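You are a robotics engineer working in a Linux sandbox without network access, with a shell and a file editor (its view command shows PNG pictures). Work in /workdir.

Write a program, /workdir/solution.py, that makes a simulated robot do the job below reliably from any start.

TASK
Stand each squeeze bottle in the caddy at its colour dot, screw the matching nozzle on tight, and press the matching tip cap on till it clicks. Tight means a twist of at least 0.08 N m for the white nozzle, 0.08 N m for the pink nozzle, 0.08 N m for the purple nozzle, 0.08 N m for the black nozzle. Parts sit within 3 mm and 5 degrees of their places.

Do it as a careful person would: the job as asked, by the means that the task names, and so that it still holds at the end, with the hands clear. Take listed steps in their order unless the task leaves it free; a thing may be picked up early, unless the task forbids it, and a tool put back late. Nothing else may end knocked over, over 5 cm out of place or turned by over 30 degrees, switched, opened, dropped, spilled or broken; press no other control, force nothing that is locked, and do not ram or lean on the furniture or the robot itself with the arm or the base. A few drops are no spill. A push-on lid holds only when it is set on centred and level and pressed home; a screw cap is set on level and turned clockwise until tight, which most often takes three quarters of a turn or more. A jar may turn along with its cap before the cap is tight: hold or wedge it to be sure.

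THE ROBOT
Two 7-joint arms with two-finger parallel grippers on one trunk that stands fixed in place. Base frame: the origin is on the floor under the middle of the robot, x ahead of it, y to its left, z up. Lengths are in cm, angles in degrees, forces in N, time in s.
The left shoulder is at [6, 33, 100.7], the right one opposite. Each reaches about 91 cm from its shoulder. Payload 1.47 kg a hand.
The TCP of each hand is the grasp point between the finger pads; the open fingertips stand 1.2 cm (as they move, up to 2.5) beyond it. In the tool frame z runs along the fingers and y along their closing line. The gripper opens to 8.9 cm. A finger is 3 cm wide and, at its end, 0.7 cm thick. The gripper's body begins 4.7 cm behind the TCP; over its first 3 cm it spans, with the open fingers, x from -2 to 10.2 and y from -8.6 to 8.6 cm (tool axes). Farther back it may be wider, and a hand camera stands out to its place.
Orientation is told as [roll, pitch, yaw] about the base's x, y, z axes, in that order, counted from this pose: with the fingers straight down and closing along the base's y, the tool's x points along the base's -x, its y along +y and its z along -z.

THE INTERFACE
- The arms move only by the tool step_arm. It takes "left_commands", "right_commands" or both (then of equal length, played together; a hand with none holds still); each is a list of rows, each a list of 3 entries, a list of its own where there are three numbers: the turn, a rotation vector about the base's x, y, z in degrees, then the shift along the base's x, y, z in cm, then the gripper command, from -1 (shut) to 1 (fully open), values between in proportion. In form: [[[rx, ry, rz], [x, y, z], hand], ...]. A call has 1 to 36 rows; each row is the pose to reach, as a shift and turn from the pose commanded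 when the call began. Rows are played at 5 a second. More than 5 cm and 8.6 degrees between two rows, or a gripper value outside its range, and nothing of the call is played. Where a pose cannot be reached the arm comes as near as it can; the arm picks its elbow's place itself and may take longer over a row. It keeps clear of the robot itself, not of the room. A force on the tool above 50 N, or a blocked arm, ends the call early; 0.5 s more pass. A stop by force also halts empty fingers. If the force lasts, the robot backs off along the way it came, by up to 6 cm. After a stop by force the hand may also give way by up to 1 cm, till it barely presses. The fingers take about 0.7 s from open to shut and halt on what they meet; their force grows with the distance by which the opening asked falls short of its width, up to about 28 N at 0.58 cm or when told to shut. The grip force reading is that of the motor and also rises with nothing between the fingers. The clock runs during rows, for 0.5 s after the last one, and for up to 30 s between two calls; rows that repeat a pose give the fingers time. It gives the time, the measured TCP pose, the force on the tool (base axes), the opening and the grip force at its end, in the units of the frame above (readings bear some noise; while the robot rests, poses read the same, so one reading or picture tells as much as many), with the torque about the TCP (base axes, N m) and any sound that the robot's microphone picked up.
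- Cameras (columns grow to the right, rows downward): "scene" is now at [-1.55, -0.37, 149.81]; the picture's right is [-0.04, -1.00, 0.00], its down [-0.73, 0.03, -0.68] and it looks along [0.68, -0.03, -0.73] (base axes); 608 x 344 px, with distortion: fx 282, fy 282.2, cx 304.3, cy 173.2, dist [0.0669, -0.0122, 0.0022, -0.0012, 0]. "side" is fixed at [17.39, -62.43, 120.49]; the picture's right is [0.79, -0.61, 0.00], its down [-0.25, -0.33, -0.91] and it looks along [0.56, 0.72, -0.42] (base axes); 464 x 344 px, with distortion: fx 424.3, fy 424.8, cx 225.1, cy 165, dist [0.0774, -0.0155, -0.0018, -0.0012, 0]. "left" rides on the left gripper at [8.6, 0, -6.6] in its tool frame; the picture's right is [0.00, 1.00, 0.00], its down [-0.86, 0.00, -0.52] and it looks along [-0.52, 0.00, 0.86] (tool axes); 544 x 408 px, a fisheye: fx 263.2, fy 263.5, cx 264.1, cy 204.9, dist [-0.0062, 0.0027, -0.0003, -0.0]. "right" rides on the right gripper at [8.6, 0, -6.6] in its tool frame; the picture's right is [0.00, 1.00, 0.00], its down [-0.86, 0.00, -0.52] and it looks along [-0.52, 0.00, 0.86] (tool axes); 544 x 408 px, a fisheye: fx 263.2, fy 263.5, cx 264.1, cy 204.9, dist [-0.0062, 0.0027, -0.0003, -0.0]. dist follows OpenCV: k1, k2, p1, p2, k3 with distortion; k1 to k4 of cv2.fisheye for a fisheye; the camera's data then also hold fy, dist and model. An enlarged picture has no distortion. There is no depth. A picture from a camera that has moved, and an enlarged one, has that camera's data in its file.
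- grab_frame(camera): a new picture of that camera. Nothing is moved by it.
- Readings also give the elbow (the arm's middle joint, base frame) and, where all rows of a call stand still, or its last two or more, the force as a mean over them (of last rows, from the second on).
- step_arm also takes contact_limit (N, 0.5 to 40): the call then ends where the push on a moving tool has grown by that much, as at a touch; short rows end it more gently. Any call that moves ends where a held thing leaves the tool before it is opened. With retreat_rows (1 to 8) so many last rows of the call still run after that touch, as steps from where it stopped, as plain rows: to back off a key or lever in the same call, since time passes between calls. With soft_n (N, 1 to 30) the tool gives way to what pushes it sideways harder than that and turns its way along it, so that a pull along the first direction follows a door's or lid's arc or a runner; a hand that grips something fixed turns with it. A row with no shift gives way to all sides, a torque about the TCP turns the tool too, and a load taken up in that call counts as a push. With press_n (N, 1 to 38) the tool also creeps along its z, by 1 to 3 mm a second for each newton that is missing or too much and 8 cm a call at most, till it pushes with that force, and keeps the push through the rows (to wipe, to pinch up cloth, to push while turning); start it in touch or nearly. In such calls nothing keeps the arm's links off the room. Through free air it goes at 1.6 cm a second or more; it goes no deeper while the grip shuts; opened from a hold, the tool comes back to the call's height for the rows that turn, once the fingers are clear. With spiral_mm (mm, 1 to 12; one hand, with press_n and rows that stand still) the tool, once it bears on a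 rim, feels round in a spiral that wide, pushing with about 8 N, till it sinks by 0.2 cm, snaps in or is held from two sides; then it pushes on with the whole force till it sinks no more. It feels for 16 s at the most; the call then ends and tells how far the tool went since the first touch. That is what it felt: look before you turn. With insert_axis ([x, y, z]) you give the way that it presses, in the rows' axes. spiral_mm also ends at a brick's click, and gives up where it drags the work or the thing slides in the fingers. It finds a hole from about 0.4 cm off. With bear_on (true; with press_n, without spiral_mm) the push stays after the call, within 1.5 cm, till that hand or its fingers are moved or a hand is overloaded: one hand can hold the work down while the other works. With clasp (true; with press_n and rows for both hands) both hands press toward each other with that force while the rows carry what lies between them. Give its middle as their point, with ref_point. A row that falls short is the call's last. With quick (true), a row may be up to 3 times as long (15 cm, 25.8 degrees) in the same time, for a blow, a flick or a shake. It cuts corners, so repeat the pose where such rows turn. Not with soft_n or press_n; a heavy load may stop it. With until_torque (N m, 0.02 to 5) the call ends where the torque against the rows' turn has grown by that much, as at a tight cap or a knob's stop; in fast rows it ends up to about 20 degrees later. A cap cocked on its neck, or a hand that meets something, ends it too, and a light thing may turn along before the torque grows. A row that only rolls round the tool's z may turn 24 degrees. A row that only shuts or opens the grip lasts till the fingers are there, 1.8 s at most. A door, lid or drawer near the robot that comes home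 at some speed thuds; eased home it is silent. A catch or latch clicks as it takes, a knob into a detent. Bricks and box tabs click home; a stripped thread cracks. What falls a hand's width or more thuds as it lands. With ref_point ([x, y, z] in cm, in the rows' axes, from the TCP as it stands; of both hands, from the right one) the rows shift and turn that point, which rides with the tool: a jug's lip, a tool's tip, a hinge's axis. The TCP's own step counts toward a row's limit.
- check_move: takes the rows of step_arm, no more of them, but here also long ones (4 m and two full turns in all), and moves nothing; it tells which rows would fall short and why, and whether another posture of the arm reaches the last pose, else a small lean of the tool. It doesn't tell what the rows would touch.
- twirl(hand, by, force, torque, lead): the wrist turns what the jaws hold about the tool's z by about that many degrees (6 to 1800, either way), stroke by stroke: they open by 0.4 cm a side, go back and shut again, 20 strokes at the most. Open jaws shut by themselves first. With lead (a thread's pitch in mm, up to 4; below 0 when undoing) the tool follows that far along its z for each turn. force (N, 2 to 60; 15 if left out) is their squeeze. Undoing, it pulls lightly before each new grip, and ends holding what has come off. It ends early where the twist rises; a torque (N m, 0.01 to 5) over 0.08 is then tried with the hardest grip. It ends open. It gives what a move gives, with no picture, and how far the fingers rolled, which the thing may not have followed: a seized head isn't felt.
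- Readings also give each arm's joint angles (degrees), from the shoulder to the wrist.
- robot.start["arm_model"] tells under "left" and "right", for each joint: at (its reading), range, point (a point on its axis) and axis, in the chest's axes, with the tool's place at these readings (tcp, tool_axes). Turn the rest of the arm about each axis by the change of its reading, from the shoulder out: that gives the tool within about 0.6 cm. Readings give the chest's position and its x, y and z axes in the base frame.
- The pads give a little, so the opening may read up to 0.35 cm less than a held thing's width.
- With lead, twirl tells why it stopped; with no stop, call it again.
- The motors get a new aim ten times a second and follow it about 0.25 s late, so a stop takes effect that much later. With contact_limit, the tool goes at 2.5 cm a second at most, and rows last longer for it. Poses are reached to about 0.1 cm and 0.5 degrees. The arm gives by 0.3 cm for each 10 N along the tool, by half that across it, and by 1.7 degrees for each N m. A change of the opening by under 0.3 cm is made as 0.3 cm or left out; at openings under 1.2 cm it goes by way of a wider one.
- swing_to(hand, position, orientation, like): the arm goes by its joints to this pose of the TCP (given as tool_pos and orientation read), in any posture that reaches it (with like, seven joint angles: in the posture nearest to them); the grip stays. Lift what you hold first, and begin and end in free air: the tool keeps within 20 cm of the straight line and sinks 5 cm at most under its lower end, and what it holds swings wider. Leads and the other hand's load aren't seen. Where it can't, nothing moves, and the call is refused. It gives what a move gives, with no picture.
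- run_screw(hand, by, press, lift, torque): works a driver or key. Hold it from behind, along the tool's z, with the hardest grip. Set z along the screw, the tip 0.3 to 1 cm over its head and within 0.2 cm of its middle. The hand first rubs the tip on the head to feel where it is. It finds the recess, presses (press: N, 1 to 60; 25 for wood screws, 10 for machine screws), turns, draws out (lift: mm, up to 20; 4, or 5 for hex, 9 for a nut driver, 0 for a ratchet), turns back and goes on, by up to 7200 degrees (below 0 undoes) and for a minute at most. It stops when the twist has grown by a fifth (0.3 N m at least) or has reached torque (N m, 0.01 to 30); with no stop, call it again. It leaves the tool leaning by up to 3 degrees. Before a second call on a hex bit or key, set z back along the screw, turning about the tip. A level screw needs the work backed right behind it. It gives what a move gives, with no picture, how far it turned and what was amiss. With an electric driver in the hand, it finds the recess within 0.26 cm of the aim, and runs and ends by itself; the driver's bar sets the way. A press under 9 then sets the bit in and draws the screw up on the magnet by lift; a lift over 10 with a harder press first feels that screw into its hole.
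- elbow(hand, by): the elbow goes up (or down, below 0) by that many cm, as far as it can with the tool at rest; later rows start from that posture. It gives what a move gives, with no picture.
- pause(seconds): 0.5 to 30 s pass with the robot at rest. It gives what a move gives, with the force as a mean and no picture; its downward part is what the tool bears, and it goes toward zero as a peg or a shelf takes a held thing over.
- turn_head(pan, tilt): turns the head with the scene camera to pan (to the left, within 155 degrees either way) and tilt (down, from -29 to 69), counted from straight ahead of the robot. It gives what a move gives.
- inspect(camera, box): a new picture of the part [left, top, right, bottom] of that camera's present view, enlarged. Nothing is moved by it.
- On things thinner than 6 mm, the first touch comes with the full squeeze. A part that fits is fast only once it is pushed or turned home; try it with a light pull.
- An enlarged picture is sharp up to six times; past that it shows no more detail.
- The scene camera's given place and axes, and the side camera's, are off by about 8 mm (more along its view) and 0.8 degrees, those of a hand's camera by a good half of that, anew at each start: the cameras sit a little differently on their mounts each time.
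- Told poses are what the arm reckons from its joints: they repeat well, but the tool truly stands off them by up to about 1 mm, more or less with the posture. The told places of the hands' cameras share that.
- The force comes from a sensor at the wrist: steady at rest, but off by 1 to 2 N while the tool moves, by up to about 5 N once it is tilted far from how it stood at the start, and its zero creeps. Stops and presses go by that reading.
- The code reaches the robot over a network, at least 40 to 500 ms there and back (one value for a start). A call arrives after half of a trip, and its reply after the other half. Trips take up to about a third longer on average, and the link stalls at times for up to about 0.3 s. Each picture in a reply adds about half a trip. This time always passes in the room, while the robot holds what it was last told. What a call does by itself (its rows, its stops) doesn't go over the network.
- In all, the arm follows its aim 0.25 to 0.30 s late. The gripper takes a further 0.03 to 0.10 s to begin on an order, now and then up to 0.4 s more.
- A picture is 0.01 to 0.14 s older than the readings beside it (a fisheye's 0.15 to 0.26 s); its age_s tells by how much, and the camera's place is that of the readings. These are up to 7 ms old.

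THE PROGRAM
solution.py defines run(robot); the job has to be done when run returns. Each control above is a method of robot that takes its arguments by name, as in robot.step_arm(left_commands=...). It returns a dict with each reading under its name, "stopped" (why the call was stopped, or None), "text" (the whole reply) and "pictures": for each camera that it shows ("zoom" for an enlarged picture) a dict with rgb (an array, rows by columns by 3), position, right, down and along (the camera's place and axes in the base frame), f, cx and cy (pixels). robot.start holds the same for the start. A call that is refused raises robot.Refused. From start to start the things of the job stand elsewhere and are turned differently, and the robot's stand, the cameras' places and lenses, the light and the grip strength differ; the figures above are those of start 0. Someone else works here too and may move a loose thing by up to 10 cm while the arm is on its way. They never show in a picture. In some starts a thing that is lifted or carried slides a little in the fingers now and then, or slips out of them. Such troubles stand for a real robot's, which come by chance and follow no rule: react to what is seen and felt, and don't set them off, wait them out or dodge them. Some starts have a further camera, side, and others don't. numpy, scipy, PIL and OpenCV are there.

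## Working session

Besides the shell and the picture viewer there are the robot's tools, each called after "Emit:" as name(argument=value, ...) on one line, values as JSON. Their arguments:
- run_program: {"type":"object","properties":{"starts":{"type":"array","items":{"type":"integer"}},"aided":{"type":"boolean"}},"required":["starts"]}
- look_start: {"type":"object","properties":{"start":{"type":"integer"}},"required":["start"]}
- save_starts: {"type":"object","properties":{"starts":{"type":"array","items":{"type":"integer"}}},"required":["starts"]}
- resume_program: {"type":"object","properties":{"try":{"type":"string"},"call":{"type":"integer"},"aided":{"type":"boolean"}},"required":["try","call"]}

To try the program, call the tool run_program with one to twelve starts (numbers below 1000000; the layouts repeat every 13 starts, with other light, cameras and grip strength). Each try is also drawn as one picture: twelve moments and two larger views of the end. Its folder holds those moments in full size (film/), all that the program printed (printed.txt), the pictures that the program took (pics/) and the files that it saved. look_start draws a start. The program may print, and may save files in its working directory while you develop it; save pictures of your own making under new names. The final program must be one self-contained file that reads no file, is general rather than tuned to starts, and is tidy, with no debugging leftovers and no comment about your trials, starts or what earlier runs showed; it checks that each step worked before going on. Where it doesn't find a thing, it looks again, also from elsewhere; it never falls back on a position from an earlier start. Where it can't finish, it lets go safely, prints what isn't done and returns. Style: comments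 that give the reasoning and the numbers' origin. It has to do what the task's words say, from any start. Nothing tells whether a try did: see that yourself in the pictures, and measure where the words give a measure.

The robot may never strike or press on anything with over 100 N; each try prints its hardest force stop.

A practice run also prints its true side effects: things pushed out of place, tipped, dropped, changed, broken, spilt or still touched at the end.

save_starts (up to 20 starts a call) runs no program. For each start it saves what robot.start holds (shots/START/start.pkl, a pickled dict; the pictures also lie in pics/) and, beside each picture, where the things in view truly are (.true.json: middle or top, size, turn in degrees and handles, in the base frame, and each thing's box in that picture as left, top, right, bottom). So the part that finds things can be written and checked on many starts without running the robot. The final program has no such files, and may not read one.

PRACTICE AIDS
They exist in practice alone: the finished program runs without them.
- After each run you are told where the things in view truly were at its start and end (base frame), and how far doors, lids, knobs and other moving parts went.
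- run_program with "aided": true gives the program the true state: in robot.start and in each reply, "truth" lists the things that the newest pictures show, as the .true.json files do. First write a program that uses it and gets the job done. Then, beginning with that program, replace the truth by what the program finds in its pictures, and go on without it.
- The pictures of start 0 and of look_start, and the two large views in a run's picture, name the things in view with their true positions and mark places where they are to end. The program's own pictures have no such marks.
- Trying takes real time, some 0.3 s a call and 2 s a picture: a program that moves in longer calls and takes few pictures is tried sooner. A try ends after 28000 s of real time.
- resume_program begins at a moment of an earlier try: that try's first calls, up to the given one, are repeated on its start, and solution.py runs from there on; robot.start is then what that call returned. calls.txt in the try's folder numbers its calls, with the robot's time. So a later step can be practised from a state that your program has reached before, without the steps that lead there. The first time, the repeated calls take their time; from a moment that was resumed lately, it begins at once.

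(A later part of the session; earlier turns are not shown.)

```bash
cd /workdir && cat src/d_things.py src/e_scene.py
```

```text
# ---------------------------------------------------------------- the things (sizes measured in close-ups)

TABLE = 74.0            # height of the table top, found by touch
COLOURS = ("white", "pink", "purple", "black")
FLAT = np.eye(3)[:2]


def rounded(half, height, r):
    corner = r * np.array([heading(a) * math.cos(e) + UP * math.sin(e) for a in (0, 30, 60, 90) for e in (0, .5, 1, 1.57)])
    corner += [half - r, half - r, height / 2 - r]
    return Piece(np.vstack([corner * s for s in itertools.product((-1, 1), repeat=3)]) + UP * height / 2)


class Kind:
    """A kind of part. Its frame has the origin in the middle of its base and z along its axis. `tilts` are the
    ways it can rest: upright (0), on its side (90), on its skirt's edge and its tip (120), or upside down (180)."""

    def __init__(self, name, level, radius, length, tilts, shape):
        self.name, self.level, self.radius, self.length, self.tilts, self.shape = name, level, radius, length, tilts, shape
        self.middle = UP * length / 2
        self.points = np.vstack([piece.points for piece in shape])

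    def resting(self, xy, az, tilt):
        """Its pose on the table with its middle over xy."""
        R = rot(UP * az) @ rot([0, tilt, 0])
        return pose(R, np.r_[xy[:2], TABLE - ((self.points - self.middle) @ R[2]).min()] - R @ self.middle)


BOTTLE = Kind("bottle", 0, 1.85, 7.6, (0, 90),
              [rounded(1.85, 6.0, 0.39), lathe((1.25, 5.5), (1.25, 6.1)), lathe((0.81, 5.5), (0.81, 7.6)), lathe((0.69, 7.6))])
NOZZLE = Kind("nozzle", 1, 1.28, 3.5, (0, 90, 120),
              [lathe((1.29, 0), (1.29, 1.43), (1.19, 1.61)), lathe((0.56, 1), (0.56, 2.4)), lathe((0.3, 2), (0.3, 3.1), (0.18, 3.5))])
CAP = Kind("tip cap", 2, 0.65, 1.65, (0, 90, 180),
           [lathe((0.625, 0.05), (0.625, 1.47), (0.5, 1.65)), lathe((0.69, 0), (0.57, 0.6)), lathe((0.5, 1.65)), lathe((0.42, 0))])

# The caddy's frame lies on the table under its middle, with y across it, from the dots toward the pockets.
CADDY_TOP = 3.08
POCKETS = [np.array([x, 0.755, 0.8]) for x in (-9, -3, 3, 9)]         # middles of the pockets' floors
DOTS = [np.array([x, -2.5, CADDY_TOP]) for x in (-9, -3, 3, 9)]
CADDY_MARKS = [cuboid(p[0] + np.array([-1.95, 1.95]), p[1] + np.array([-1.95, 1.95]), [CADDY_TOP]) for p in POCKETS]
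CADDY_MARKS += [lathe((0.845, CADDY_TOP), at=d[:2]) for d in DOTS]
CADDY_BODY = [cuboid((-12.5, 12.5), (-3.75, 3.75), (0, CADDY_TOP))]


def finger_shape(width):
    """Both fingers in the tool frame: each a blade with a pad inside and a rib outside."""
    def plate(half, ys, end, r):
        rim = [(half - r + r * math.cos(a), end - r + r * math.sin(a)) for a in np.linspace(0, 1.57, 5)] + [(half, tip - 4.5)]
        return Piece([(side * x, y, z) for x, z in rim for y in ys for side in (-1, 1)])

    tip, shape = tip_reach(width), []
    for s in (-1, 1):
        y = s * (width / 2 + np.array([0, 0.21, 0.3, 0.71, 1.41]))
        shape += [plate(1.465, y[[0, 2]], tip - 0.137, 0.28), plate(1.57, y[[1, 3]], tip, 0.36),
                  cuboid((-0.75, 0.75), y[[2, 4]], (tip - 4.5, tip - 1.12))]
    return shape


def knuckles(width):
    """What hides the view behind the fingers: their links and the palm."""
    tip, half = tip_reach(width), width / 2
    return [cuboid((-2, 2), (s * (half - 0.05), s * 9), (-9, tip - 3.05)) for s in (-1, 1)] + [cuboid((-2.2, 2.2), (-6, 6), (-12, -4.4))]


def lies(T):
    return abs(T[2, 2]) < 0.7


# ---------------------------------------------------------------- telling things by colour and outline

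def tints(rgb, wood):
    """Masks of the colours, judged against the table's wood so that the light's cast and strength drop out.
    In log ratios to green, wood stays within 0.04 of zero; white reads (red -0.11, blue 0.18), black the same but
    three times darker, pink (0.85, 0.7), purple (0.2, 0.8) and the caddy (0.15, -0.17). A top that mirrors the lamp
    reads half as deep in colour, and a black one nearly as light as shaded white, so the masks overlap."""
    r, light, b = np.moveaxis(np.log((rgb + 8) / (wood + 8)), -1, 0)
    red, blue = r - light, b - light
    grey = (blue - red > 0.16) & (blue < 0.42) & (np.abs(red + 0.09) < 0.16) & (blue > 0.06)
    return {"white": grey & (light > -0.6),
            "black": (grey & (light < -0.3)) | ((light < -1.15) & (np.hypot(red, blue) < 0.4)),
            "pink": (red > 0.22) & (blue > 0.3) & (red > 0.62 * blue),
            "purple": (blue > 0.38) & (red > -0.1) & (red < 0.62 * blue),
            "caddy": (red - blue > 0.17) & (blue < -0.05) & (red > 0.04) & (red < 0.4),
            "wood": (np.hypot(red, blue) < 0.11) & (light > -0.9)}


def silhouette(view, T, shape):
    mask = np.zeros(view.rgb.shape[:2], np.uint8)
    for piece in shape:
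        uv = view.project(apply(T, piece.points))
        cv2.fillConvexPoly(mask, cv2.convexHull(np.rint(uv * 8).astype(np.int32)), 1, shift=3)
    return mask


def grown(mask, pixels):
    return cv2.dilate(mask, np.ones((2 * int(pixels) + 1,) * 2, np.uint8)) > 0


def surround(view, inside, kind, spot):
    """Weights for a silhouette: 1 inside it, and -1 in a band round it."""
    return 2.0 * inside - grown(inside, max(2, 0.3 * kind.radius * view.scale(spot)))


def match(view, mask, T, kind):
    """How well a part at T explains a colour's mask: the share of it that is covered, less what spills round it."""
    inside = silhouette(view, T, kind.shape)
    return surround(view, inside, kind, T[:3, 3])[mask].sum() / max(1, np.count_nonzero(inside))


def recognise(view, masks, kind, colour, spot, screens):
    """The resting pose near `spot` in which this part best explains the picture, with a score up to 1."""
    seen = cv2.GaussianBlur(masks[colour].astype(np.float32), (0, 0), 0.12 * view.scale(spot))
    reach = int(0.45 * kind.length * view.scale(spot))

    def slide(az, tilt):
        """Move this guess's silhouette over the mask to where it fits best."""
        T = kind.resting(spot, az, tilt)
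        middle, weights = apply(T, kind.middle), surround(view, silhouette(view, T, kind.shape), kind, spot).astype(np.float32)
        x, y, w, h = cv2.boundingRect(np.uint8(weights != 0))
        if not w * h:
            return -math.inf, az, spot
        window = np.pad(seen, reach)[y:y + h + 2 * reach, x:x + w + 2 * reach]
        _, cover, _, at = cv2.minMaxLoc(cv2.matchTemplate(window, weights[y:y + h, x:x + w], cv2.TM_CCORR))
        return cover - 0.3 * np.count_nonzero(weights > 0), az, view.locate(view.project(middle) + at - reach, middle[2])

    results = [(0.0, None)]
    for tilt in kind.tilts:
        turns = range(0, 360, 20) if tilt % 180 else range(0, 90, 18) if kind is BOTTLE else [0]
        guesses = sorted((slide(az, tilt) for az in turns), key=lambda guess: -guess[0])[:3]
        if kind is CAP and tilt == 90:          # its two ends look nearly alike
            guesses = [(cover, az + flip, xy) for cover, az, xy in guesses[:2] for flip in (0, 180)]
        if kind is BOTTLE and not tilt:         # seen against the rack, a white one is told by its edges alone
            guesses += [(0, az, spot) for az in turns]
        for _, az, xy in guesses:
            T, edges = fit(kind.resting(xy, az, tilt), [(view, kind.shape, screens)], FLAT * 0.5 * kind.radius,
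                           [UP * 18] if len(turns) > 1 else [], kind.middle)
            matches = {name: match(view, masks[name], T, kind) for name in COLOURS}
            if view.shows(view.project(apply(T, kind.points))).all() and max(matches, key=matches.get) == colour:
                results.append((0.6 * edges + 0.4 * matches[colour], T))
    return max(results, key=lambda result: result[0])


# ---------------------------------------------------------------- the table as last seen

CELL = 0.1              # cm to a cell of the map, a picture from above whose rows go along x and columns along y
MAP = np.array([40.0, -45.0])
MAP_CELLS = (580, 1000)
MAP_X, MAP_Y = np.indices(MAP_CELLS) * CELL + MAP[:, None, None]


def mosaic(views):
    """Join pictures from one place into a map, and tell where they cover it. Each has its own exposure, so it is
    matched to the others where they overlap."""
    rgb, shown = np.zeros((*MAP_CELLS, 3)), np.zeros(MAP_CELLS, bool)
    for view in views:
        uv = view.project(np.dstack([MAP_X, MAP_Y, np.full(MAP_CELLS, TABLE)]))
        tile, inside = sample(view.rgb, uv), view.shows(uv, 1)
        gain = np.median((rgb + 1)[shown & inside] / (tile + 1)[shown & inside], axis=0) if (shown & inside).any() else 1
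        rgb, shown = np.where(shown[..., None], rgb, tile * gain), shown | inside
    eye = views[0].eye
    cy, cx = (eye[:2] - MAP) / CELL
    return View({"rgb": rgb, "f": (eye[2] - TABLE) / CELL, "cx": cx, "cy": cy}, pose([[0, 1, 0], [1, 0, 0], [0, 0, -1]], eye)), shown


def block(T, half_x, half_y, top, rounding=0.0):
    """An upright obstacle: x, y, turn, half sizes, the radius of its corners, and the height of its top."""
    return [T[0, 3], T[1, 3], azimuth(T[:3, 0] + T[:3, 2]), half_x, half_y, rounding, top]


def region(x0, x1, y0, y1, top):
    return [(x0 + x1) / 2, (y0 + y1) / 2, 0, (x1 - x0) / 2, (y1 - y0) / 2, 0, top]


def part_blocks(kind, T, spare=0.0):
    top, middle = apply(T, kind.points)[:, 2].max(), shifted(T, T[:3, :3] @ kind.middle)
    if lies(T):
        return [block(middle, kind.length / 2 + spare, kind.radius + spare, top, spare)]
    # Each step's half width, the radius of its corners, and how far under the top it ends.
    steps = {BOTTLE: [(1.85, 0.39, 1.5), (0.9, 0.9, 0)], NOZZLE: [(1.3, 1.3, 1.9), (0.56, 0.56, 0)], CAP: [(0.69, 0.69, 0)]}
    return [block(T, half + spare, half + spare, top - lower, corner + spare) for half, corner, lower in steps[kind]]


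def clearance(centres, radii, blocks):
    """The smallest gap between each set of balls (the last but one axis of `centres`) and the blocks."""
    x, y, turn, half_x, half_y, rounding, top = np.asarray(blocks, np.float32).T
    centres = np.asarray(centres, np.float32)[..., None, :]
    dx, dy, dz = centres[..., 0] - x, centres[..., 1] - y, centres[..., 2] - top
    cos, sin = np.cos(np.radians(turn)), np.sin(np.radians(turn))
    a, b = np.abs(dx * cos + dy * sin) - half_x + rounding, np.abs(dy * cos - dx * sin) - half_y + rounding
    flat = np.hypot(a.clip(0), b.clip(0)) + np.maximum(a, b).clip(max=0) - rounding
    gap = np.hypot(flat.clip(0), dz.clip(0)) + np.maximum(flat, dz).clip(max=0)
    return (gap.min(-1) - radii).min(-1)


def covered(view, things):
    """Where these (pose, shape) pairs are in the picture, with a little to spare."""
    return grown(sum((silhouette(view, *thing) for thing in things), np.zeros(view.rgb.shape[:2], np.uint8)), 2)


def beyond(T):
    """A map of how far each place lies along the y axis of T."""
    return (MAP_X - T[0, 3]) * T[0, 1] + (MAP_Y - T[1, 3]) * T[1, 1]


def blobs(mask):
    """Each patch of a map as a rectangle: its pose on the table, half sizes and area."""
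    for contour in cv2.findContours(mask.astype(np.uint8), cv2.RETR_EXTERNAL, cv2.CHAIN_APPROX_SIMPLE)[0]:
        xy, size, turn = cv2.minAreaRect((contour[:, 0, ::-1] * CELL + MAP).astype(np.float32))
        yield pose(rot(UP * turn), [*xy, TABLE]), np.array(size) / 2 + CELL / 2, cv2.contourArea(contour) * CELL ** 2


class Scene:
    def __init__(self):
        self.front = self.left = self.caddy = None      # the table's edges (x, y) and the caddy's pose
        self.leaflet = None                             # a pose on the line where it stands, with y pointing into it
        self.pocket = {}                                # colour: the number of the pocket behind its dot
        self.built = {colour: [] for colour in COLOURS}     # colour: the (kind, pose) of what is in place
        self.loose = {}                                 # (kind, colour): the pose of a part recognised on the table
        self.other = np.zeros(MAP_CELLS, bool)          # a map of all else that is on the table ...
        self.litter = []                                # ... and blocks for it
        self.view = self.blind = None                   # the latest map, and where it shows nothing of the table
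        self.masks = self.foreign = None                # where it shows each colour, and anything but wood

    def blocks(self, without=None, taking=None):
        """All obstacles but the parts of colour `without` that stand in the caddy, or the loose part `taking`."""
        robot = [region(-25, 22, -45, 45, 75), region(-10, 8, -9, 9, 165)]          # its trunk and its head's post
        if self.leaflet is None:
            return robot + [region(44, 130, -150, 150, TABLE + 9), region(44, 130, 24, 150, 91.5),
                            region(60, 130, 30, 150, 106), region(80, 130, -150, 150, 125)]
        # The counter stands 2 cm from the table, 17 cm higher, with handles in front and taller things further back.
        # The leaflet leans backward.
        front, left = self.front, self.left
        fixed = [region(front, 130, -150, left, TABLE), region(front - 2, 130, left + 1.8, 150, 91.5),
                 region(front - 5, 130, left + 7, 150, 88), region(front + 14, 130, left + 9, 150, 106),
                 block(self.caddy, 12.5, 3.75, TABLE + 3.2)]
        fixed += [block(shifted(self.leaflet, self.leaflet[:3, 1] * (20 + back)), 28, 20, top) for back, top in ((-0.8, 84), (0.8, 125))]
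        parts = [(key[0], T, 0.2) for key, T in self.loose.items() if key != taking]        # these were seen from afar
        parts += [part for colour, stack in self.built.items() if colour != without for part in stack]
        return robot + fixed + self.litter + [b for part in parts for b in part_blocks(*part)]

    def standing(self):
        """What is in the caddy, as things that may hide others."""
        return [(T, kind.shape) for parts in self.built.values() for kind, T in parts]

    def seat(self, colour):
        return self.caddy @ pose(np.eye(3), POCKETS[self.pocket[colour]])

    def find_caddy(self, view, masks):
        patch = cv2.morphologyEx(masks["caddy"].astype(np.uint8), cv2.MORPH_CLOSE, np.ones((11, 11)))
        starts = [] if self.caddy is None else [self.caddy]
        for T, half, _ in blobs(patch):
            if 11 < half.max() < 16.5 and 3 < half.min() < 6.5:
                T[:2, 3] = view.locate(view.project(T[:3, 3]), TABLE + CADDY_TOP)[:2]
                T = T if half[0] > half[1] else T @ pose(rot(UP * 90), np.zeros(3))
                starts.append(T if T[0, 1] > 0 else T @ pose(rot(UP * 180), np.zeros(3)))
        for T in starts:
            T, score = fit(T, [(view, CADDY_MARKS, self.standing())], FLAT * 1.3, [UP * 4])
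            if score > 0.5:
                break
        else:
            raise Trouble("the caddy is not in sight")
        if not self.pocket:
            discs = [silhouette(view, T, [lathe((0.6, d[2]), at=d[:2])]) > 0 for d in DOTS]
            share = np.array([[masks[colour][disc].mean() for disc in discs] for colour in COLOURS])
            order = max(itertools.permutations(range(4)), key=lambda o: share[range(4), o].sum())
            if np.sort(share[range(4), order])[1] < 0.4:
                raise Trouble("the caddy's dots cannot be told apart")
            self.pocket = dict(zip(COLOURS, order))
        # Two looks from afar differ by up to 0.8 cm; beyond that it has been moved, with all that is in it.
        if self.caddy is not None and np.any(np.greater(apart(T, self.caddy), (1, 3))):
            carry = T @ np.linalg.inv(self.caddy)
            self.built = {colour: [(kind, carry @ at) for kind, at in parts] for colour, parts in self.built.items()}
        return T

    def find_leaflet(self, masks):
        """Its foot is where the white begins behind the caddy. If that is not seen, take it to be right behind."""
        white = masks["white"] & (beyond(self.caddy) > 3.75) & (np.abs(MAP_Y - self.caddy[1, 3]) < 13)
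        columns = np.flatnonzero(white.any(0))
        if len(columns) * CELL < 15:
            return shifted(self.caddy, self.caddy[:3, 1] * 5)
        y, x = MAP_Y[0, columns], MAP_X[white.argmax(0)[columns], 0]
        slope = stats.theilslopes(x, y)[0]
        return pose(rot(UP * azimuth([-slope, -1])), [np.percentile(x - slope * (y - y.mean()), 20), y.mean(), TABLE])

    def update(self, view, wood, blind):
        """Read a new map of the table."""
        masks = {name: mask & ~blind for name, mask in tints(view.smooth, wood).items()}
        if self.caddy is None:
            top = cv2.morphologyEx(masks["wood"].astype(np.uint8), cv2.MORPH_OPEN, np.ones((11, 11)))
            rows, columns = np.flatnonzero(top.sum(1) * CELL > 15), np.flatnonzero(top.sum(0) * CELL > 10)
            if not len(rows) or not len(columns):
                raise Trouble("the table is not in sight")
            self.front, self.left = MAP + CELL * np.array([rows[0], columns[-1]])
        self.caddy = self.find_caddy(view, masks)
        if self.leaflet is None:
            self.leaflet = self.find_leaflet(masks)
        taken = covered(view, [(self.caddy, CADDY_MARKS), *self.standing()]) | blind
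        self.view, self.blind, self.masks = view, blind, {colour: masks[colour] & ~taken for colour in COLOURS}
        self.foreign = (~masks["wood"] & ~taken & ~covered(view, [(self.caddy, CADDY_BODY)])) | np.any(list(self.masks.values()), axis=0)
        # A part matches its old pose by 0.45 to 0.9; moved by a third of its width, it no longer does.
        self.loose = {(kind, colour): T for (kind, colour), T in self.loose.items() if match(view, self.masks[colour], T, kind) > 0.4}
        self.map_litter()

    def unexplained(self, mask):
        """The mask without the parts that have been recognised."""
        return mask & ~covered(self.view, [(T, kind.shape) for (kind, _), T in self.loose.items()])

    def map_litter(self):
        """Blocks for what has not been recognised; out of view, things are taken to be as they were."""
        other = np.where(self.blind, self.other, self.unexplained(self.foreign)) & self.table_map(0.5)
        self.other = cv2.morphologyEx(other.astype(np.uint8), cv2.MORPH_OPEN, np.ones((5, 5))) > 0
        # Heights go by size: tip caps, nozzles, and the cups, rack and tray, or a bottle while one is missing.
        # Stains are too small, or pass for caps.
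        tall = 4.7 if all(self.built[colour] or (BOTTLE, colour) in self.loose for colour in COLOURS) else BOTTLE.length
        self.litter = [block(T, *(half + 0.25), TABLE + (1.7 if area < 3.2 else 3.6 if area < 11 else tall), min(half.min() * 0.6, 1))
                       for T, half, area in blobs(self.other) if area > 0.7]

    def table_map(self, border):
        """Where the table is, in front of the leaflet."""
        return (MAP_X > self.front + border) & (MAP_Y < self.left - border) & (beyond(self.leaflet) < -1)

    def search(self, kind, colour, examine):
        """Examine the patches of this colour that stand out most at the part's size, and note the best pose if it is
        good enough: such parts score 0.65 to 0.95, and other things 0.6 at most."""
        patch = self.unexplained(self.masks[colour]) & self.table_map(0)
        size = kind.radius * 0.85 / CELL
        peaks = np.subtract(*(cv2.GaussianBlur(patch.astype(np.float32), (0, 0), s) for s in (size, 2 * size)))
        labels, _ = ndimage.label(patch)
        large = patch & (np.bincount(labels.ravel())[labels] * CELL ** 2 > 50)
        peaks *= np.where(grown(large.astype(np.uint8), 1 / CELL), 0.5, 1)        # the rack and the gloves are white too
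        found = (0.61, None)
        for _ in range(7):
            _, height, _, at = cv2.minMaxLoc(peaks)
            if height < 0.06 or found[0] > 0.72:
                break
            found = max(found, examine(self.view.locate(np.array(at), TABLE + kind.length / 2)), key=lambda result: result[0])
            cv2.circle(peaks, at, int(2.2 * kind.radius / CELL), 0, -1)
        if found[1] is not None:
            self.loose[kind, colour] = found[1]
            self.map_litter()
```

```bash
cd /workdir && cat src/f_move.py
```

```text
# ---------------------------------------------------------------- planning motions

class Room:
    """How near an arm comes to things, with its jaws at some opening and perhaps a part (kind, pose in the tool
    frame) in them."""

    def __init__(self, kin, blocks, opening, held=None, other=None):
        self.kin, self.blocks, self.other = kin, np.array(blocks), other
        self.hand = hand_balls(opening)
        if held is not None:
            kind, at = held
            r = kind.radius * 1.1
            axis = apply(at, np.linspace(r * 0.7, kind.length - r * 0.4, 4)[:, None] * UP)
            self.hand = np.vstack([self.hand, np.column_stack([axis, np.full(4, r)])])

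    def gap(self, centres, radii):
        gap = clearance(centres, radii, self.blocks)
        if self.other is not None:
            apart = np.linalg.norm(centres[..., None, :] - self.other[0], axis=-1) - self.other[1]
            gap = np.minimum(gap, (apart.min(-1) - radii).min(-1) - 2)
        return gap

    def hand_gap(self, T):
        return self.gap(apply(T, self.hand[:, :3]), self.hand[:, 3])

    def arm_gap(self, q):
        return self.gap(*self.kin.balls(q)[:2]) - 1.8       # the links' sizes and the counter's place are known only roughly

    def whole_gap(self, q):
        _, _, R, tcp = self.kin.balls(q)
        hand = np.einsum("nij,mj->nmi", R, self.hand[:, :3]) + tcp[:, None]
        return np.minimum(self.arm_gap(q), self.gap(hand, self.hand[:, 3]))

    def strain(self, q):
        """A posture's cost: near a joint's limit, near things, with the elbow nearly straight or swung far out."""
        q = np.atleast_2d(q)
        return (1.5 * (20 - self.kin.slack(q)).clip(0) + 8 * (4 - self.arm_gap(q)).clip(0) + (50 - q[:, 3]).clip(0)
                + 0.1 * np.abs(q[:, 2]))

    def through(self, q, poses):
        """The highest strain on straight moves from posture q through these poses; infinite if they cannot be made."""
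        passed = [q]
        for T in poses:
            passed.append(self.kin.follow(passed[-1], T))
            if passed[-1] is None:
                return math.inf
        passed = np.array(passed)
        return self.strain(passed).max() if self.arm_gap(passed).min() > 0 else math.inf

    def stances(self, poses):
        """(cost, posture) pairs at the first pose from which straight moves lead through the others."""
        if min(self.hand_gap(T) for T in poses) < 0 or not len(self.kin.postures(poses[-1])):
            return []
        q, found = self.kin.postures(poses[0]), []
        q = q[self.arm_gap(q) > 0] if len(q) else q
        q = q[np.argsort(self.strain(q))] if len(q) else q
        for _ in range(12):
            if len(q):
                found.append((self.through(q[0], poses[1:]), q[0]))
                q = q[np.abs(q - q[0]).max(1) > 18]
        return sorted((f for f in found if f[0] < math.inf), key=lambda f: f[0])

    def along(self, start, poses, stances):
        """Postures from `start` to one of the stances that keep the tool on these poses: the shortest way through
        all postures of all the poses, so that the elbow and the wrist may change sides on the way."""
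        layers = [start[None]]
        ends = np.minimum(self.whole_gap(np.array([start, stances[0][1]])) - 0.1, 0.7)
        for T in poses:
            margin = min([0.7] + [e for e, P in zip(ends, (poses[0], poses[-1])) if math.dist(T[:3, 3], P[:3, 3]) < 5])
            for nearer in range(0, 13, 2):          # some turns of the tool are in reach only nearer to the robot
                q = self.kin.postures(shifted(T, [-nearer, 0, 0]))
                if len(q) > 3:
                    break
            if not len(q) or self.hand_gap(shifted(T, [-nearer, 0, 0])) < margin:
                return None
            layers.append(q[self.arm_gap(q) > min(margin, 0.3)])
        layers.append(np.array([q for _, q in stances]))
        nodes, layer = np.vstack(layers), np.repeat(range(len(layers)), [len(q) for q in layers])
        a, b = spatial.cKDTree(nodes).query_pairs(24, p=np.inf, output_type="ndarray").T
        keep = np.abs(layer[a] - layer[b]) < 2
        a, b, toll = a[keep], b[keep], 1 + self.strain(nodes) / 25
        lengths = (np.linalg.norm(nodes[a] - nodes[b], axis=1) + 0.01) * (toll[a] + toll[b]) / 2
        graph = sparse.csr_matrix((lengths, (a, b)), shape=(len(nodes),) * 2)
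        far, previous = sparse.csgraph.dijkstra(graph, directed=False, indices=0, return_predecessors=True)
        total = far[-len(stances):] + 8 * np.array([cost for cost, _ in stances])
        if not np.isfinite(total.min()):
            return None
        way = [len(nodes) - len(stances) + total.argmin()]
        while way[-1]:
            way.append(previous[way[-1]])
        return nodes[way[::-1]]

    def hops(self, way, stray):
        """Cut a way into swings that are clear, and short enough for the tool to stray little from a straight line."""
        gaps, hops, i = self.whole_gap(way), [], 0
        while i < len(way) - 1:
            for j in range(len(way) - 1, i, -1):
                if np.abs(way[j] - way[i]).max() < 45:
                    q = np.linspace(way[i], way[j], 12)
                    tcp = self.kin.links(q)[3]
                    off = tcp - np.linspace(tcp[0], tcp[-1], 12)
                    straight = np.linalg.norm(off, axis=1).max() < stray and off[:, 2].min() > -2
                    if straight and self.whole_gap(q).min() > min(1.5 if j > i + 1 else 0.3, gaps[i] - 0.15, gaps[j] - 0.15):
                        break
            else:
                return None
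            hops.append(way[j])
            i = j
        return hops

    def route(self, start, goal, stances, carrying):
        """Swings from posture `start` to a stance at the pose `goal`. A part is carried as low as can be, so that it
        does not fall far if it slips."""
        here = self.kin.tool_pose(start)
        x, y, z, w = Rotation.from_matrix(goal[:3, :3] @ here[:3, :3].T).as_quat()
        twist = wrap(2 * math.degrees(math.atan2(z, w)))
        level = turned(goal, -twist * UP, goal[:3, 3])
        size = max(math.dist(here[:3, 3], goal[:3, 3]) / 3, np.linalg.norm(rotvec(level[:3, :3] @ here[:3, :3].T)) / 10)
        # The tool may swing round the upright either way, and while, before or after it tilts and travels.
        for (rise, back), timing, turn in itertools.product(((0, 0), (3, 0), (6, 0), (4, 6), (10, 3), (16, 6), (24, 6)), (0, 1, -1),
                                                            (twist, twist - math.copysign(360, twist))):
            shares = np.linspace(0, 1, int(max(size, abs(turn) / 12) * (1 + abs(timing))) + 2)
            poses = [between(here, level, np.clip((1 + abs(timing)) * s - (timing > 0), 0, 1)) for s in shares]
            poses = [turned(T, UP * turn * np.clip((1 + abs(timing)) * s - (timing < 0), 0, 1), T[:3, 3]) for T, s in zip(poses, shares)]
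            lifts, aside = np.linspace(0, 1, rise // 3 + 1)[:-1], np.array([-back, 0, rise])
            poses = ([shifted(here, aside * s) for s in lifts] + [shifted(T, aside) for T in poses]
                     + [shifted(goal, aside * s) for s in lifts[::-1]])
            way = self.along(start, poses, stances)
            hops = None if way is None else self.hops(way, 2.5 if carrying else 7)
            if hops is not None:
                return hops
        # Failing that: rise and draw back, swing the joints straight over, and come down again.
        for (rise, back), (_, q) in itertools.product(((0, 0), (5, 0), (6, 4), (12, 0), (12, 8), (20, 12), (28, 16)), stances):
            legs = [[start], [q]]
            for leg, s in itertools.product(legs, (0.25, 0.5, 0.75, 1)):
                further = self.kin.follow(leg[-1], shifted(self.kin.tool_pose(leg[0]), [-back * s, 0, rise * s]))
                leg += [further] if further is not None and rise else []
            way = np.array([*legs[0], *np.linspace(legs[0][-1], legs[1][-1], 30)[1:-1], *legs[1][::-1]])
            hops = self.hops(way, 7) if self.whole_gap(way)[3:-3].min() > 1.5 else None
            if hops is not None:
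                return hops
        return None


# ---------------------------------------------------------------- grasps

HOVER = 6.0             # over a part, high enough for the open fingers to clear it and the camera to see it
ABOVE = 4.0             # over its place, where the held part clears the pocket, the neck or the tip by 1.5 cm or more
STROKE_OPENING = 3.5    # the jaws between two turns of a nozzle, nearly 0.5 cm clear of it on either side
STAND_BACK = 10.0       # from there, the camera sees that place beyond the fingertips

# Along a part's axis: the middle of what the pads grip, and how low the fingers may reach and still clear the caddy,
# the bottle's shoulder or the nozzle's skirt when the part is in place.
GRIP_AT = {BOTTLE: (4.5, 3.5), NOZZLE: (0.72, -0.45), CAP: (0.75, -0.35)}
# How high each part's base ends over the base of the one under it (for a nozzle: when set on, before it is turned).
SEAT = {BOTTLE: 0.0, NOZZLE: 7.2, CAP: 2.38}


def pinch(kind, foot, az, lean):
    """The tool at an upright part, the fingers' lower corner at the height of `foot` and just past the axis."""
    R = tool_axes(az, lean)
    return pose(R, foot + heading(az) * min(0.3, 0.06 * lean - 1.5) - R @ [-1.5, 0, tip_reach(2 * kind.radius)])


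def floor_for(kind):
    """The lowest that the fingertips' corners (balls of 0.36 cm) go; near a bottle they need not come so near the table."""
    return TABLE + 0.36 + (0.8 if kind is BOTTLE else 0.14)


def straddle(kind, T, opening, lean, roll):
    """The tool across a lying part, leaning along it and rolled about it, with the fingertips just off the table;
    None if the pads would hold too little of it."""
    (middle, low), az, tip = GRIP_AT[kind], azimuth(T[:3, 2]), tip_reach(2 * kind.radius)
    point, axis, side = apply(T, UP * middle), T[:3, 2], rot(heading(az) * roll)
    R, down = side @ tool_axes(az, lean), side @ -UP
    corners = np.array([(x, y * (opening / 2 + 0.35), tip - 0.36) for x in (-1.21, 1.21) for y in (-1, 1)]) @ R.T
    tcp = point + down * (floor_for(kind) - point[2] - corners[:, 2].min()) / down[2]
    s = np.arange(-6, 6, 0.05)
    x, _, z = ((point + s[:, None] * axis - tcp) @ R).T
    padded = s[(np.abs(x) < 1.4) & (z < tip - 0.3) & (z > tip - 3.2)]
    if len(padded) * 0.05 < 1.5:
        return None
    along = max(-padded.mean(), low - middle + 0.36 - ((tcp + corners - point) @ axis).min())
    return pose(R, tcp + heading(az) * along / (heading(az) @ axis))


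def nip(kind, T, az, lean, off, width):
    """The tool at a part that is hard to get at, `off` cm aside of the pads' middle; None if it would hold too little."""
    R, tip = tool_axes(az, lean), tip_reach(width)
    point = apply(T, UP * GRIP_AT[kind][0] if width < kind.length and T[2, 2] > -0.7 else kind.middle)
    lowest = min((R @ [x, 0, tip - 0.36])[2] for x in (-1.21, 1.21))
    z = max(tip - 1.5, (point[2] - floor_for(kind) + lowest - off * R[2, 0]) / R[2, 2])
    depth = -0.1 if kind is CAP and width == kind.length else 0.28      # a cap's flat ends offer a hold above its axis
    return pose(R, point - R @ [off, 0, z]) if z < tip - depth else None


def grasps(kind, T):
    """Ways to take a part that rests at T, as (cost, tool pose or None, opening)."""
    found, az = [], azimuth(T[:3, 2] if lies(T) else T[:3, 0])
    for extra, spare in ((0, 1.4), (12, 0.7)):
        opening = 2 * kind.radius + spare
        if lies(T):
            for lean, roll in itertools.product((-30, -20, -12, 0, 15, 30, 45), (0,) if kind is BOTTLE else (0, -8, 8, -16, 16)):
                cost = extra + 2.5 * abs(roll) + (1.0 if kind is CAP else 0.15) * abs(lean)
                found.append((cost, straddle(kind, T, opening, lean, roll), opening))
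        else:
            for turn, lean, low in itertools.product(az + np.arange(0, 360, 90) if kind is BOTTLE else range(-105, 106, 15),
                                                     (38, 48, 58, 68), (3.5, 4.4) if kind is BOTTLE else (0.02,)):
                cost = extra + 0.4 * abs(lean - 48) + 8 * (low > 4) + 0.05 * abs(wrap(turn))
                found.append((cost, pinch(kind, np.r_[T[:2, 3], TABLE + low], turn, lean), opening))
        # A part that was dropped may lie against something. It is then taken by the pads' edge, or by its two ends.
        for turn, lean, off in itertools.product(range(0, 360, 90 if lies(T) or kind is BOTTLE else 30),
                                                 (0, 8, 15, 25, 38, 50), (0, 0.6, 1.1, -1.0)):
            width = kind.length if lies(T) and turn % 180 else 2 * kind.radius
            if width < kind.length or abs(T[2, 2]) < 0.2:
                cost = 40 + extra + 0.2 * lean + 10 * abs(off) + 10 * (width == kind.length)
                found.append((cost, nip(kind, T, az + turn, lean, off, width), min(FULL_OPEN, width + spare)))
    return found


def pinched(kind, tool, T):
    """The pose in the tool frame of the part at T, once the pads have brought it to the middle and square to them."""
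    at = np.linalg.inv(tool) @ T
    axis = unit(at[:3, 2] * [1, 0, 1] + 1e-9)
    R = at[:3, :3] if abs(at[1, 2]) > 0.7 else np.column_stack([np.cross([0, 1, 0], axis), [0, 1, 0], axis])
    return pose(R, apply(at, kind.middle) * [1, 0, 1] - R @ kind.middle)


def span(kind, grip):
    """The width between the pads of a part that is held across, or by its ends."""
    return kind.length if abs(grip[1, 2]) > 0.7 else 2 * kind.radius


def fits_on(kind, grip):
    """Whether a part that is held so can be set in its place: when it is upright, the camera is on top, the fingers lean
    between 30 degrees and level, and they leave its lower end free."""
    corners = [(x, 0, tip_reach(2 * kind.radius) - 0.36) for x in (-1.21, 1.21)]
    lowest = apply(np.linalg.inv(grip), corners)[:, 2].min() - 0.36
    return grip[0, 2] > 0.5 and grip[2, 2] < 0.04 and lowest > GRIP_AT[kind][1] - 0.2


def effort(q, stances):
    """The cost of the best stance, counting the joints' travel from posture q."""
    return min(cost + 0.06 * np.linalg.norm(stance - q) for cost, stance in stances)


def descent(tool):
    """The poses on the way down to a part on the table."""
    return [shifted(tool, UP * HOVER), shifted(tool, UP * 2), tool]


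def stroke(foot, az, lean, sweep):
    """The poses on the way down to a nozzle on its bottle, and through one clockwise stroke."""
    poses = [pinch(NOZZLE, foot, az - a, lean) for a in np.linspace(0, sweep, 6)]
    return [shifted(poses[0], UP * HOVER), *poses]


def approach(tool):
    """The poses on the way to setting a part down: standing back to look, above the place, and at it."""
    back = shifted(tool, UP * 1.5 - tool[:3, 2] * STAND_BACK)
    above = shifted(tool, UP * ABOVE)
    return [back, between(back, above, 0.5), above, tool]


class Planner:
    """Chooses the arm, the grasp and the postures for a part's way from the table to its place."""

    def __init__(self, scene, kins):
        self.scene, self.kins = scene, kins
        self.failed = []            # tool poses at which a grasp did not work

    def grasps(self, kind, T):
        """The ways to take a part, cheapest first; those that have failed count as dearer."""
        found = [(cost + 30 * sum(np.all(np.less(apart(tool, bad), (1, 10))) for bad in self.failed), tool, opening)
                 for cost, tool, opening in grasps(kind, T) if tool is not None]
        return sorted(found, key=lambda grasp: grasp[0])

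    def goal(self, kind, colour):
        """The part's pose in its place."""
        under = self.scene.built[colour][-1][1] if kind.level else self.scene.seat(colour)
        return pose(self.scene.caddy[:3, :3], under[:3, 3] + UP * SEAT[kind])

    def placings(self, hand, kind, colour, grip):
        """For a part held at `grip` (its pose in the tool frame): pairs of its pose in its place and the stances for that."""
        goal, found = self.goal(kind, colour), []
        room = Room(self.kins[hand], self.scene.blocks(without=colour), 2 * kind.radius + 0.8)
        tool = goal @ np.linalg.inv(grip)
        square = azimuth(goal[:3, 1]) - azimuth(np.cross(UP, tool[:3, 1]))
        for az in (0, -90, 90) if kind is BOTTLE else range(-75, 76, 15):
            at = turned(goal, UP * (round(square / 90) * 90 + az if kind is BOTTLE else square + az), goal[:3, 3])
            stances = room.stances(approach(at @ np.linalg.inv(grip)))
            if stances:
                found.append((at, [(cost + 0.15 * abs(az), q) for cost, q in stances]))
        return found

    def picking(self, hand, tool, opening, blocks):
        return Room(self.kins[hand], blocks, opening).stances(descent(tool))

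    def direct(self, kind, colour, T, blocks, at_work):
        """The cheapest (cost, hand, tool pose, opening, stances) for taking the part at T straight to its place."""
        best, placed = (math.inf,), {}
        for cost, tool, opening in self.grasps(kind, T):
            grip = pinched(kind, tool, T)
            for hand in self.kins if cost < best[0] and fits_on(kind, grip) else ():
                stances = self.picking(hand, tool, opening, blocks)
                if stances:
                    key = hand, round(grip[2, 2], 2)
                    if key not in placed:
                        placed[key] = self.placings(hand, kind, colour, grip)
                    if placed[key]:
                        onward = [stance for _, ways in placed[key] for stance in ways]
                        stances = sorted(((own + effort(q, onward), q) for own, q in stances), key=lambda stance: stance[0])
                        total = cost + stances[0][0] + 8 * (hand != at_work)
                        best = min(best, (total, hand, tool, opening, stances), key=lambda plan: plan[0])
        return best

    def clearings(self, kind, blocks):
        """Free places on the table for a part, best first: in the middle of both arms' reach, and with room around."""
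        scene = self.scene
        x, y = np.meshgrid(np.arange(scene.front + 7, 68, 1.5), np.arange(-24, min(scene.left - 8, 24), 1.5))
        spots = np.column_stack([x.ravel(), y.ravel(), np.full(x.size, TABLE + 0.5)])
        around = [b for b in blocks if b[6] > TABLE + 0.5]
        free = clearance(spots[:, None], np.array([kind.length / 2]), around)
        cost = 0.25 * np.hypot(spots[:, 0] - 60, spots[:, 1] - scene.caddy[1, 3] / 3) - free.clip(max=5)
        chosen = []
        for i in np.argsort(cost):
            if free[i] > 1.5 and len(chosen) < 5 and all(math.dist(spots[i], other) > 5 for other in chosen):
                chosen.append(spots[i])
        return chosen

    def detour(self, kind, colour, T, blocks):
        """For a part with no direct way: (hand, tool pose, opening, stances, a pose on the table that has one)."""
        picks = {}          # the best for each hand and each way that the part may point in it
        for cost, tool, opening in self.grasps(kind, T):
            for hand in self.kins:
                key = hand, *pinched(kind, tool, T)[:3, 2].round(1)
                if key not in picks and len(picks) < 12 and (stances := self.picking(hand, tool, opening, blocks)):
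                    picks[key] = cost + stances[0][0], hand, tool, opening, stances
        tilt = 0 if T[2, 2] > 0.7 else 90
        turns = [0, 35, -35, 70, -70, 100, -100, 180] if tilt else [0, -25, 25, 45] if kind is BOTTLE else [0]
        for spot, az in itertools.product(self.clearings(kind, blocks) if picks else (), turns):
            rest = kind.resting(spot, az, tilt)
            if self.direct(kind, colour, rest, blocks, None)[0] < 100:
                for _, hand, tool, opening, stances in sorted(picks.values(), key=lambda pick: pick[0]):
                    if self.settings(hand, kind, rest, pinched(kind, tool, T), blocks):
                        return hand, tool, opening, stances, rest
        return None

    def settings(self, hand, kind, rest, grip, blocks):
        """Tool poses, each with its stances, that put a held part down at `rest`, or as near over it as the fingers allow."""
        for lift in (0, 0.4, 1, 1.6):
            step = 180 if lies(rest) else 90 if kind is BOTTLE else 30
            tools = [shifted(rest @ pose(rot(UP * a), np.zeros(3)) @ np.linalg.inv(grip), UP * lift) for a in range(0, 360, step)]
            found = [(tool, stances) for tool in tools if (stances := self.picking(hand, tool, span(kind, grip) + 0.8, blocks))]
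            if found:
                return found
        return []

    def strokes(self, colour, foot, at_work):
        """The best (hand, lean, azimuth, sweep, stances) for turning a nozzle clockwise, stroke by stroke."""
        best, blocks = (math.inf,), self.scene.blocks(without=colour)
        options = [(0.8 * (70 - sweep) + 0.5 * abs(lean - 48) + 8 * (hand != at_work), hand, lean, az, sweep) for hand in self.kins
                   for lean in (36, 48, 60) for az in range(-45, 91, 15) for sweep in (70, 55, 40, 25)]
        for cost, hand, lean, az, sweep in sorted(options):
            if cost < best[0]:
                stances = Room(self.kins[hand], blocks, STROKE_OPENING).stances(stroke(foot, az, lean, sweep))
                if stances and cost + stances[0][0] < best[0]:
                    best = (cost + stances[0][0], hand, lean, az, sweep, stances)
        return best[1:]
```

```bash
cd /workdir && cat src/g_hand.py
```

```text
# ---------------------------------------------------------------- an arm with its hand and camera

# The hand camera as it is meant to be mounted: its right, down and along axes and its place, in the tool frame.
MOUNT = pose(np.array([[0, 1, 0], [-0.8557, 0, -0.5174], [-0.5174, 0, 0.8557]]).T, [8.6, 0, -6.6])
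# Openings, and the boxes of the camera's picture that show the fingers at them.
FINGER_BOXES = {FULL_OPEN: [(80, 235, 200, 355), (335, 235, 455, 355)], 5.0: [(165, 215, 365, 355)], 1.5: [(204, 215, 324, 335)]}
# Two overlapping boxes of the picture that show the whole table from over its front, at 10 pixels to the centimetre.
SURVEY_BOXES = [(74, 10, 289, 242), (239, 10, 454, 242)]


class Arm:
    def __init__(self, robot, hand):
        self.robot, self.hand = robot, hand
        self.kin = Kinematics(robot.start, hand)
        self.lens = robot.start["pictures"][hand]
        self.mount = None           # the camera's true pose in the tool frame
        self.opening = FULL_OPEN    # as ordered
        self.held = None            # the kind of part in the jaws, and its pose in the tool frame
        self.read(robot.start)

    def read(self, reply, aim=None):
        def get(name):
            return np.array(reply[f"{self.hand}_{name}"])

        self.T = pose(Rotation.from_euler("xyz", get("orientation"), degrees=True).as_matrix() @ DOWN, get("tool_pos"))
        self.q, self.width, self.torque = get("joint angles"), float(get("grip_width")), get("wrist_torque")
        self.force = get("mean force" if f"{self.hand}_mean force" in reply else "contact_force")
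        self.stopped, self.text = reply["stopped"], reply["text"]
        # Rows count from the pose last ordered. A stop resets that; else the arm ends within a millimetre of it, by
        # chance on either side, so only a little of the difference is taken up.
        self.aim = self.T if aim is None or self.stopped else between(aim, self.T, 0.25)
        if self.held is not None and self.width < 0.75 * span(*self.held):
            kind, self.held = self.held[0], None
            raise Trouble(f"the {kind.name} is no longer between the fingers")

    def play(self, poses, **options):
        rows = [[rotvec(T[:3, :3] @ self.aim[:3, :3].T).tolist(), (T[:3, 3] - self.aim[:3, 3]).tolist(), self.opening / FULL_OPEN * 2 - 1]
                for T in poses]
        try:
            self.read(self.robot.step_arm(**{f"{self.hand}_commands": rows}, **options), poses[-1])
        except self.robot.Refused as refusal:
            raise Trouble(f"the {self.hand} arm refuses a move: {refusal}") from None
        if self.stopped is not None and (not options or "blocked" in self.stopped):
            raise Trouble(f"the {self.hand} arm was stopped: {self.stopped}")

    def jaws(self, opening):
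        self.opening = opening
        self.play([self.aim])

    def line(self, T, step=1.5, **options):
        """A straight move. It ends with two rows at rest, since a picture is up to 0.26 s older than its readings."""
        shift, turn = apart(self.aim, T)
        n = min(34, max(1, math.ceil(max(shift / step, turn / 6))))
        self.play([between(self.aim, T, min(1, i / n)) for i in range(1, n + 3)], **options)

    def reach(self, T):
        for _ in range(3):
            self.line(T)
            shift, turn = apart(self.T, T)
            if shift < 0.2 and turn < 1:
                return
        if shift > 0.4 or turn > 2.5:
            raise Trouble(f"the {self.hand} hand stays {shift:.1f} cm and {turn:.0f} degrees short of its aim")

    def touches(self, T, step):
        """Go toward T, but stop at a touch; 3.5 N is just over what the force reading is off by in motion."""
        self.line(T, step, contact_limit=3.5)
        return self.stopped is not None

    def lands(self, T):
        """Go down to T, and tell whether the way was clear. A touch in the last 0.3 cm is only the surface under the fingertips."""
        return not self.touches(T, 0.4) or self.T[2, 3] - T[2, 3] < 0.3

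    def swing(self, q, splits=2):
        T = self.kin.tool_pose(q)
        with warnings.catch_warnings():
            warnings.simplefilter("ignore")         # a level tool has many equal sets of angles; any will do
            angles = Rotation.from_matrix(T[:3, :3] @ DOWN).as_euler("xyz", degrees=True)
        try:
            self.read(self.robot.swing_to(hand=self.hand, position=T[:3, 3].tolist(), orientation=angles.tolist(), like=q.tolist()), T)
        except self.robot.Refused:
            if not splits:
                raise Trouble(f"the {self.hand} arm refuses a swing") from None
            self.swing((self.q + q) / 2, splits - 1)
            self.swing(q, splits - 1)
        if self.stopped is not None:
            raise Trouble(f"the {self.hand} arm was stopped on its way")

    def screens(self):
        return [(self.T, finger_shape(self.width) + knuckles(self.width))]

    def zoom(self, box, camera):
        return View(self.robot.inspect(camera=self.hand, box=[int(b) for b in box])["pictures"]["zoom"], camera)

    def look(self, point, radius):
        """An enlarged picture of what lies within `radius` of the point. A box under 92 pixels shows no more detail."""
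        camera, lens = self.T @ self.mount, self.lens
        x, y, z = apply(np.linalg.inv(camera), point)
        middle = [lens["cx"], lens["cy"]] + lens["f"] * math.atan2(math.hypot(x, y), z) * unit(np.array([x, y]))
        half = np.clip(lens["f"] * math.atan2(radius, math.hypot(x, y, z)), 46, 190)
        middle = middle.clip(half, np.array(lens["rgb"].shape[1::-1]) - half)
        return self.zoom([*(middle - half), *(middle + half)], camera)

    def calibrate(self):
        """The camera sits up to 1 cm off its told place; find it from how it sees the fingers at three openings."""
        views = []
        for opening, boxes in FINGER_BOXES.items():
            self.jaws(opening)
            self.line(self.aim)
            views += [(self.zoom(box, MOUNT), self.width) for box in boxes]
        best = (0.55, None)         # the true place scores over 0.7; a finger's other edges can mislead to about 0.4
        for guess in np.vstack([np.zeros(3), np.eye(3), -np.eye(3)]):
            T = pose(np.eye(3), 0.7 * guess)
            for shift, turn in ((0.9, 0), (0.4, 1.2), (0.1, 0.5)):
                sights = [(view, finger_shape(w), [(T, [cuboid((-2, 2), (-8, 8), (-9, tip_reach(w) - 3.05))])]) for view, w in views]
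                T, score = fit(T, sights, np.eye(3) * shift, np.eye(3) * turn if turn else ())
            best = max(best, (score, T), key=lambda result: result[0])
            if best[0] > 0.7:
                break
        if best[1] is None:
            raise Trouble(f"the {self.hand} camera does not show the fingers clearly")
        self.mount = np.linalg.inv(best[1]) @ MOUNT

    def grip(self, kind, T):
        """Shut the jaws on the part at T. The pads bring it to the middle, and square to themselves."""
        grip, opening = pinched(kind, self.T, T), self.opening
        self.jaws(0)
        if abs(self.width - span(kind, grip)) > 0.25:
            width = self.width
            self.jaws(opening)
            raise Trouble(f"the jaws shut to {width:.2f} cm, which is not a {kind.name}'s width")
        self.held = kind, grip

    def release(self):
        if self.held is not None:
            width, self.held = span(*self.held), None
            self.jaws(width + 0.8)

    def review_grip(self):
        """See how the part sits between the pads, where it may have slid or swung. Returns how far it has moved."""
        kind, grip = self.held
        T, (x, y, z) = self.T @ grip, self.T[:3, :3].T
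        view = self.look(apply(T, kind.middle), 0.6 * kind.length + 1)
        T, _ = fit(T, [(view, kind.shape, self.screens())], [x * 0.6, z * 0.6], [y * 12], UP * GRIP_AT[kind][0])
        self.held = kind, np.linalg.inv(self.T) @ T
        return apart(grip, self.held[1])

    def twist(self, point):
        """The torque on the tool about the upright through that point."""
        return self.torque[2] + np.cross(self.T[:3, 3] - point, self.force)[2] / 100
```

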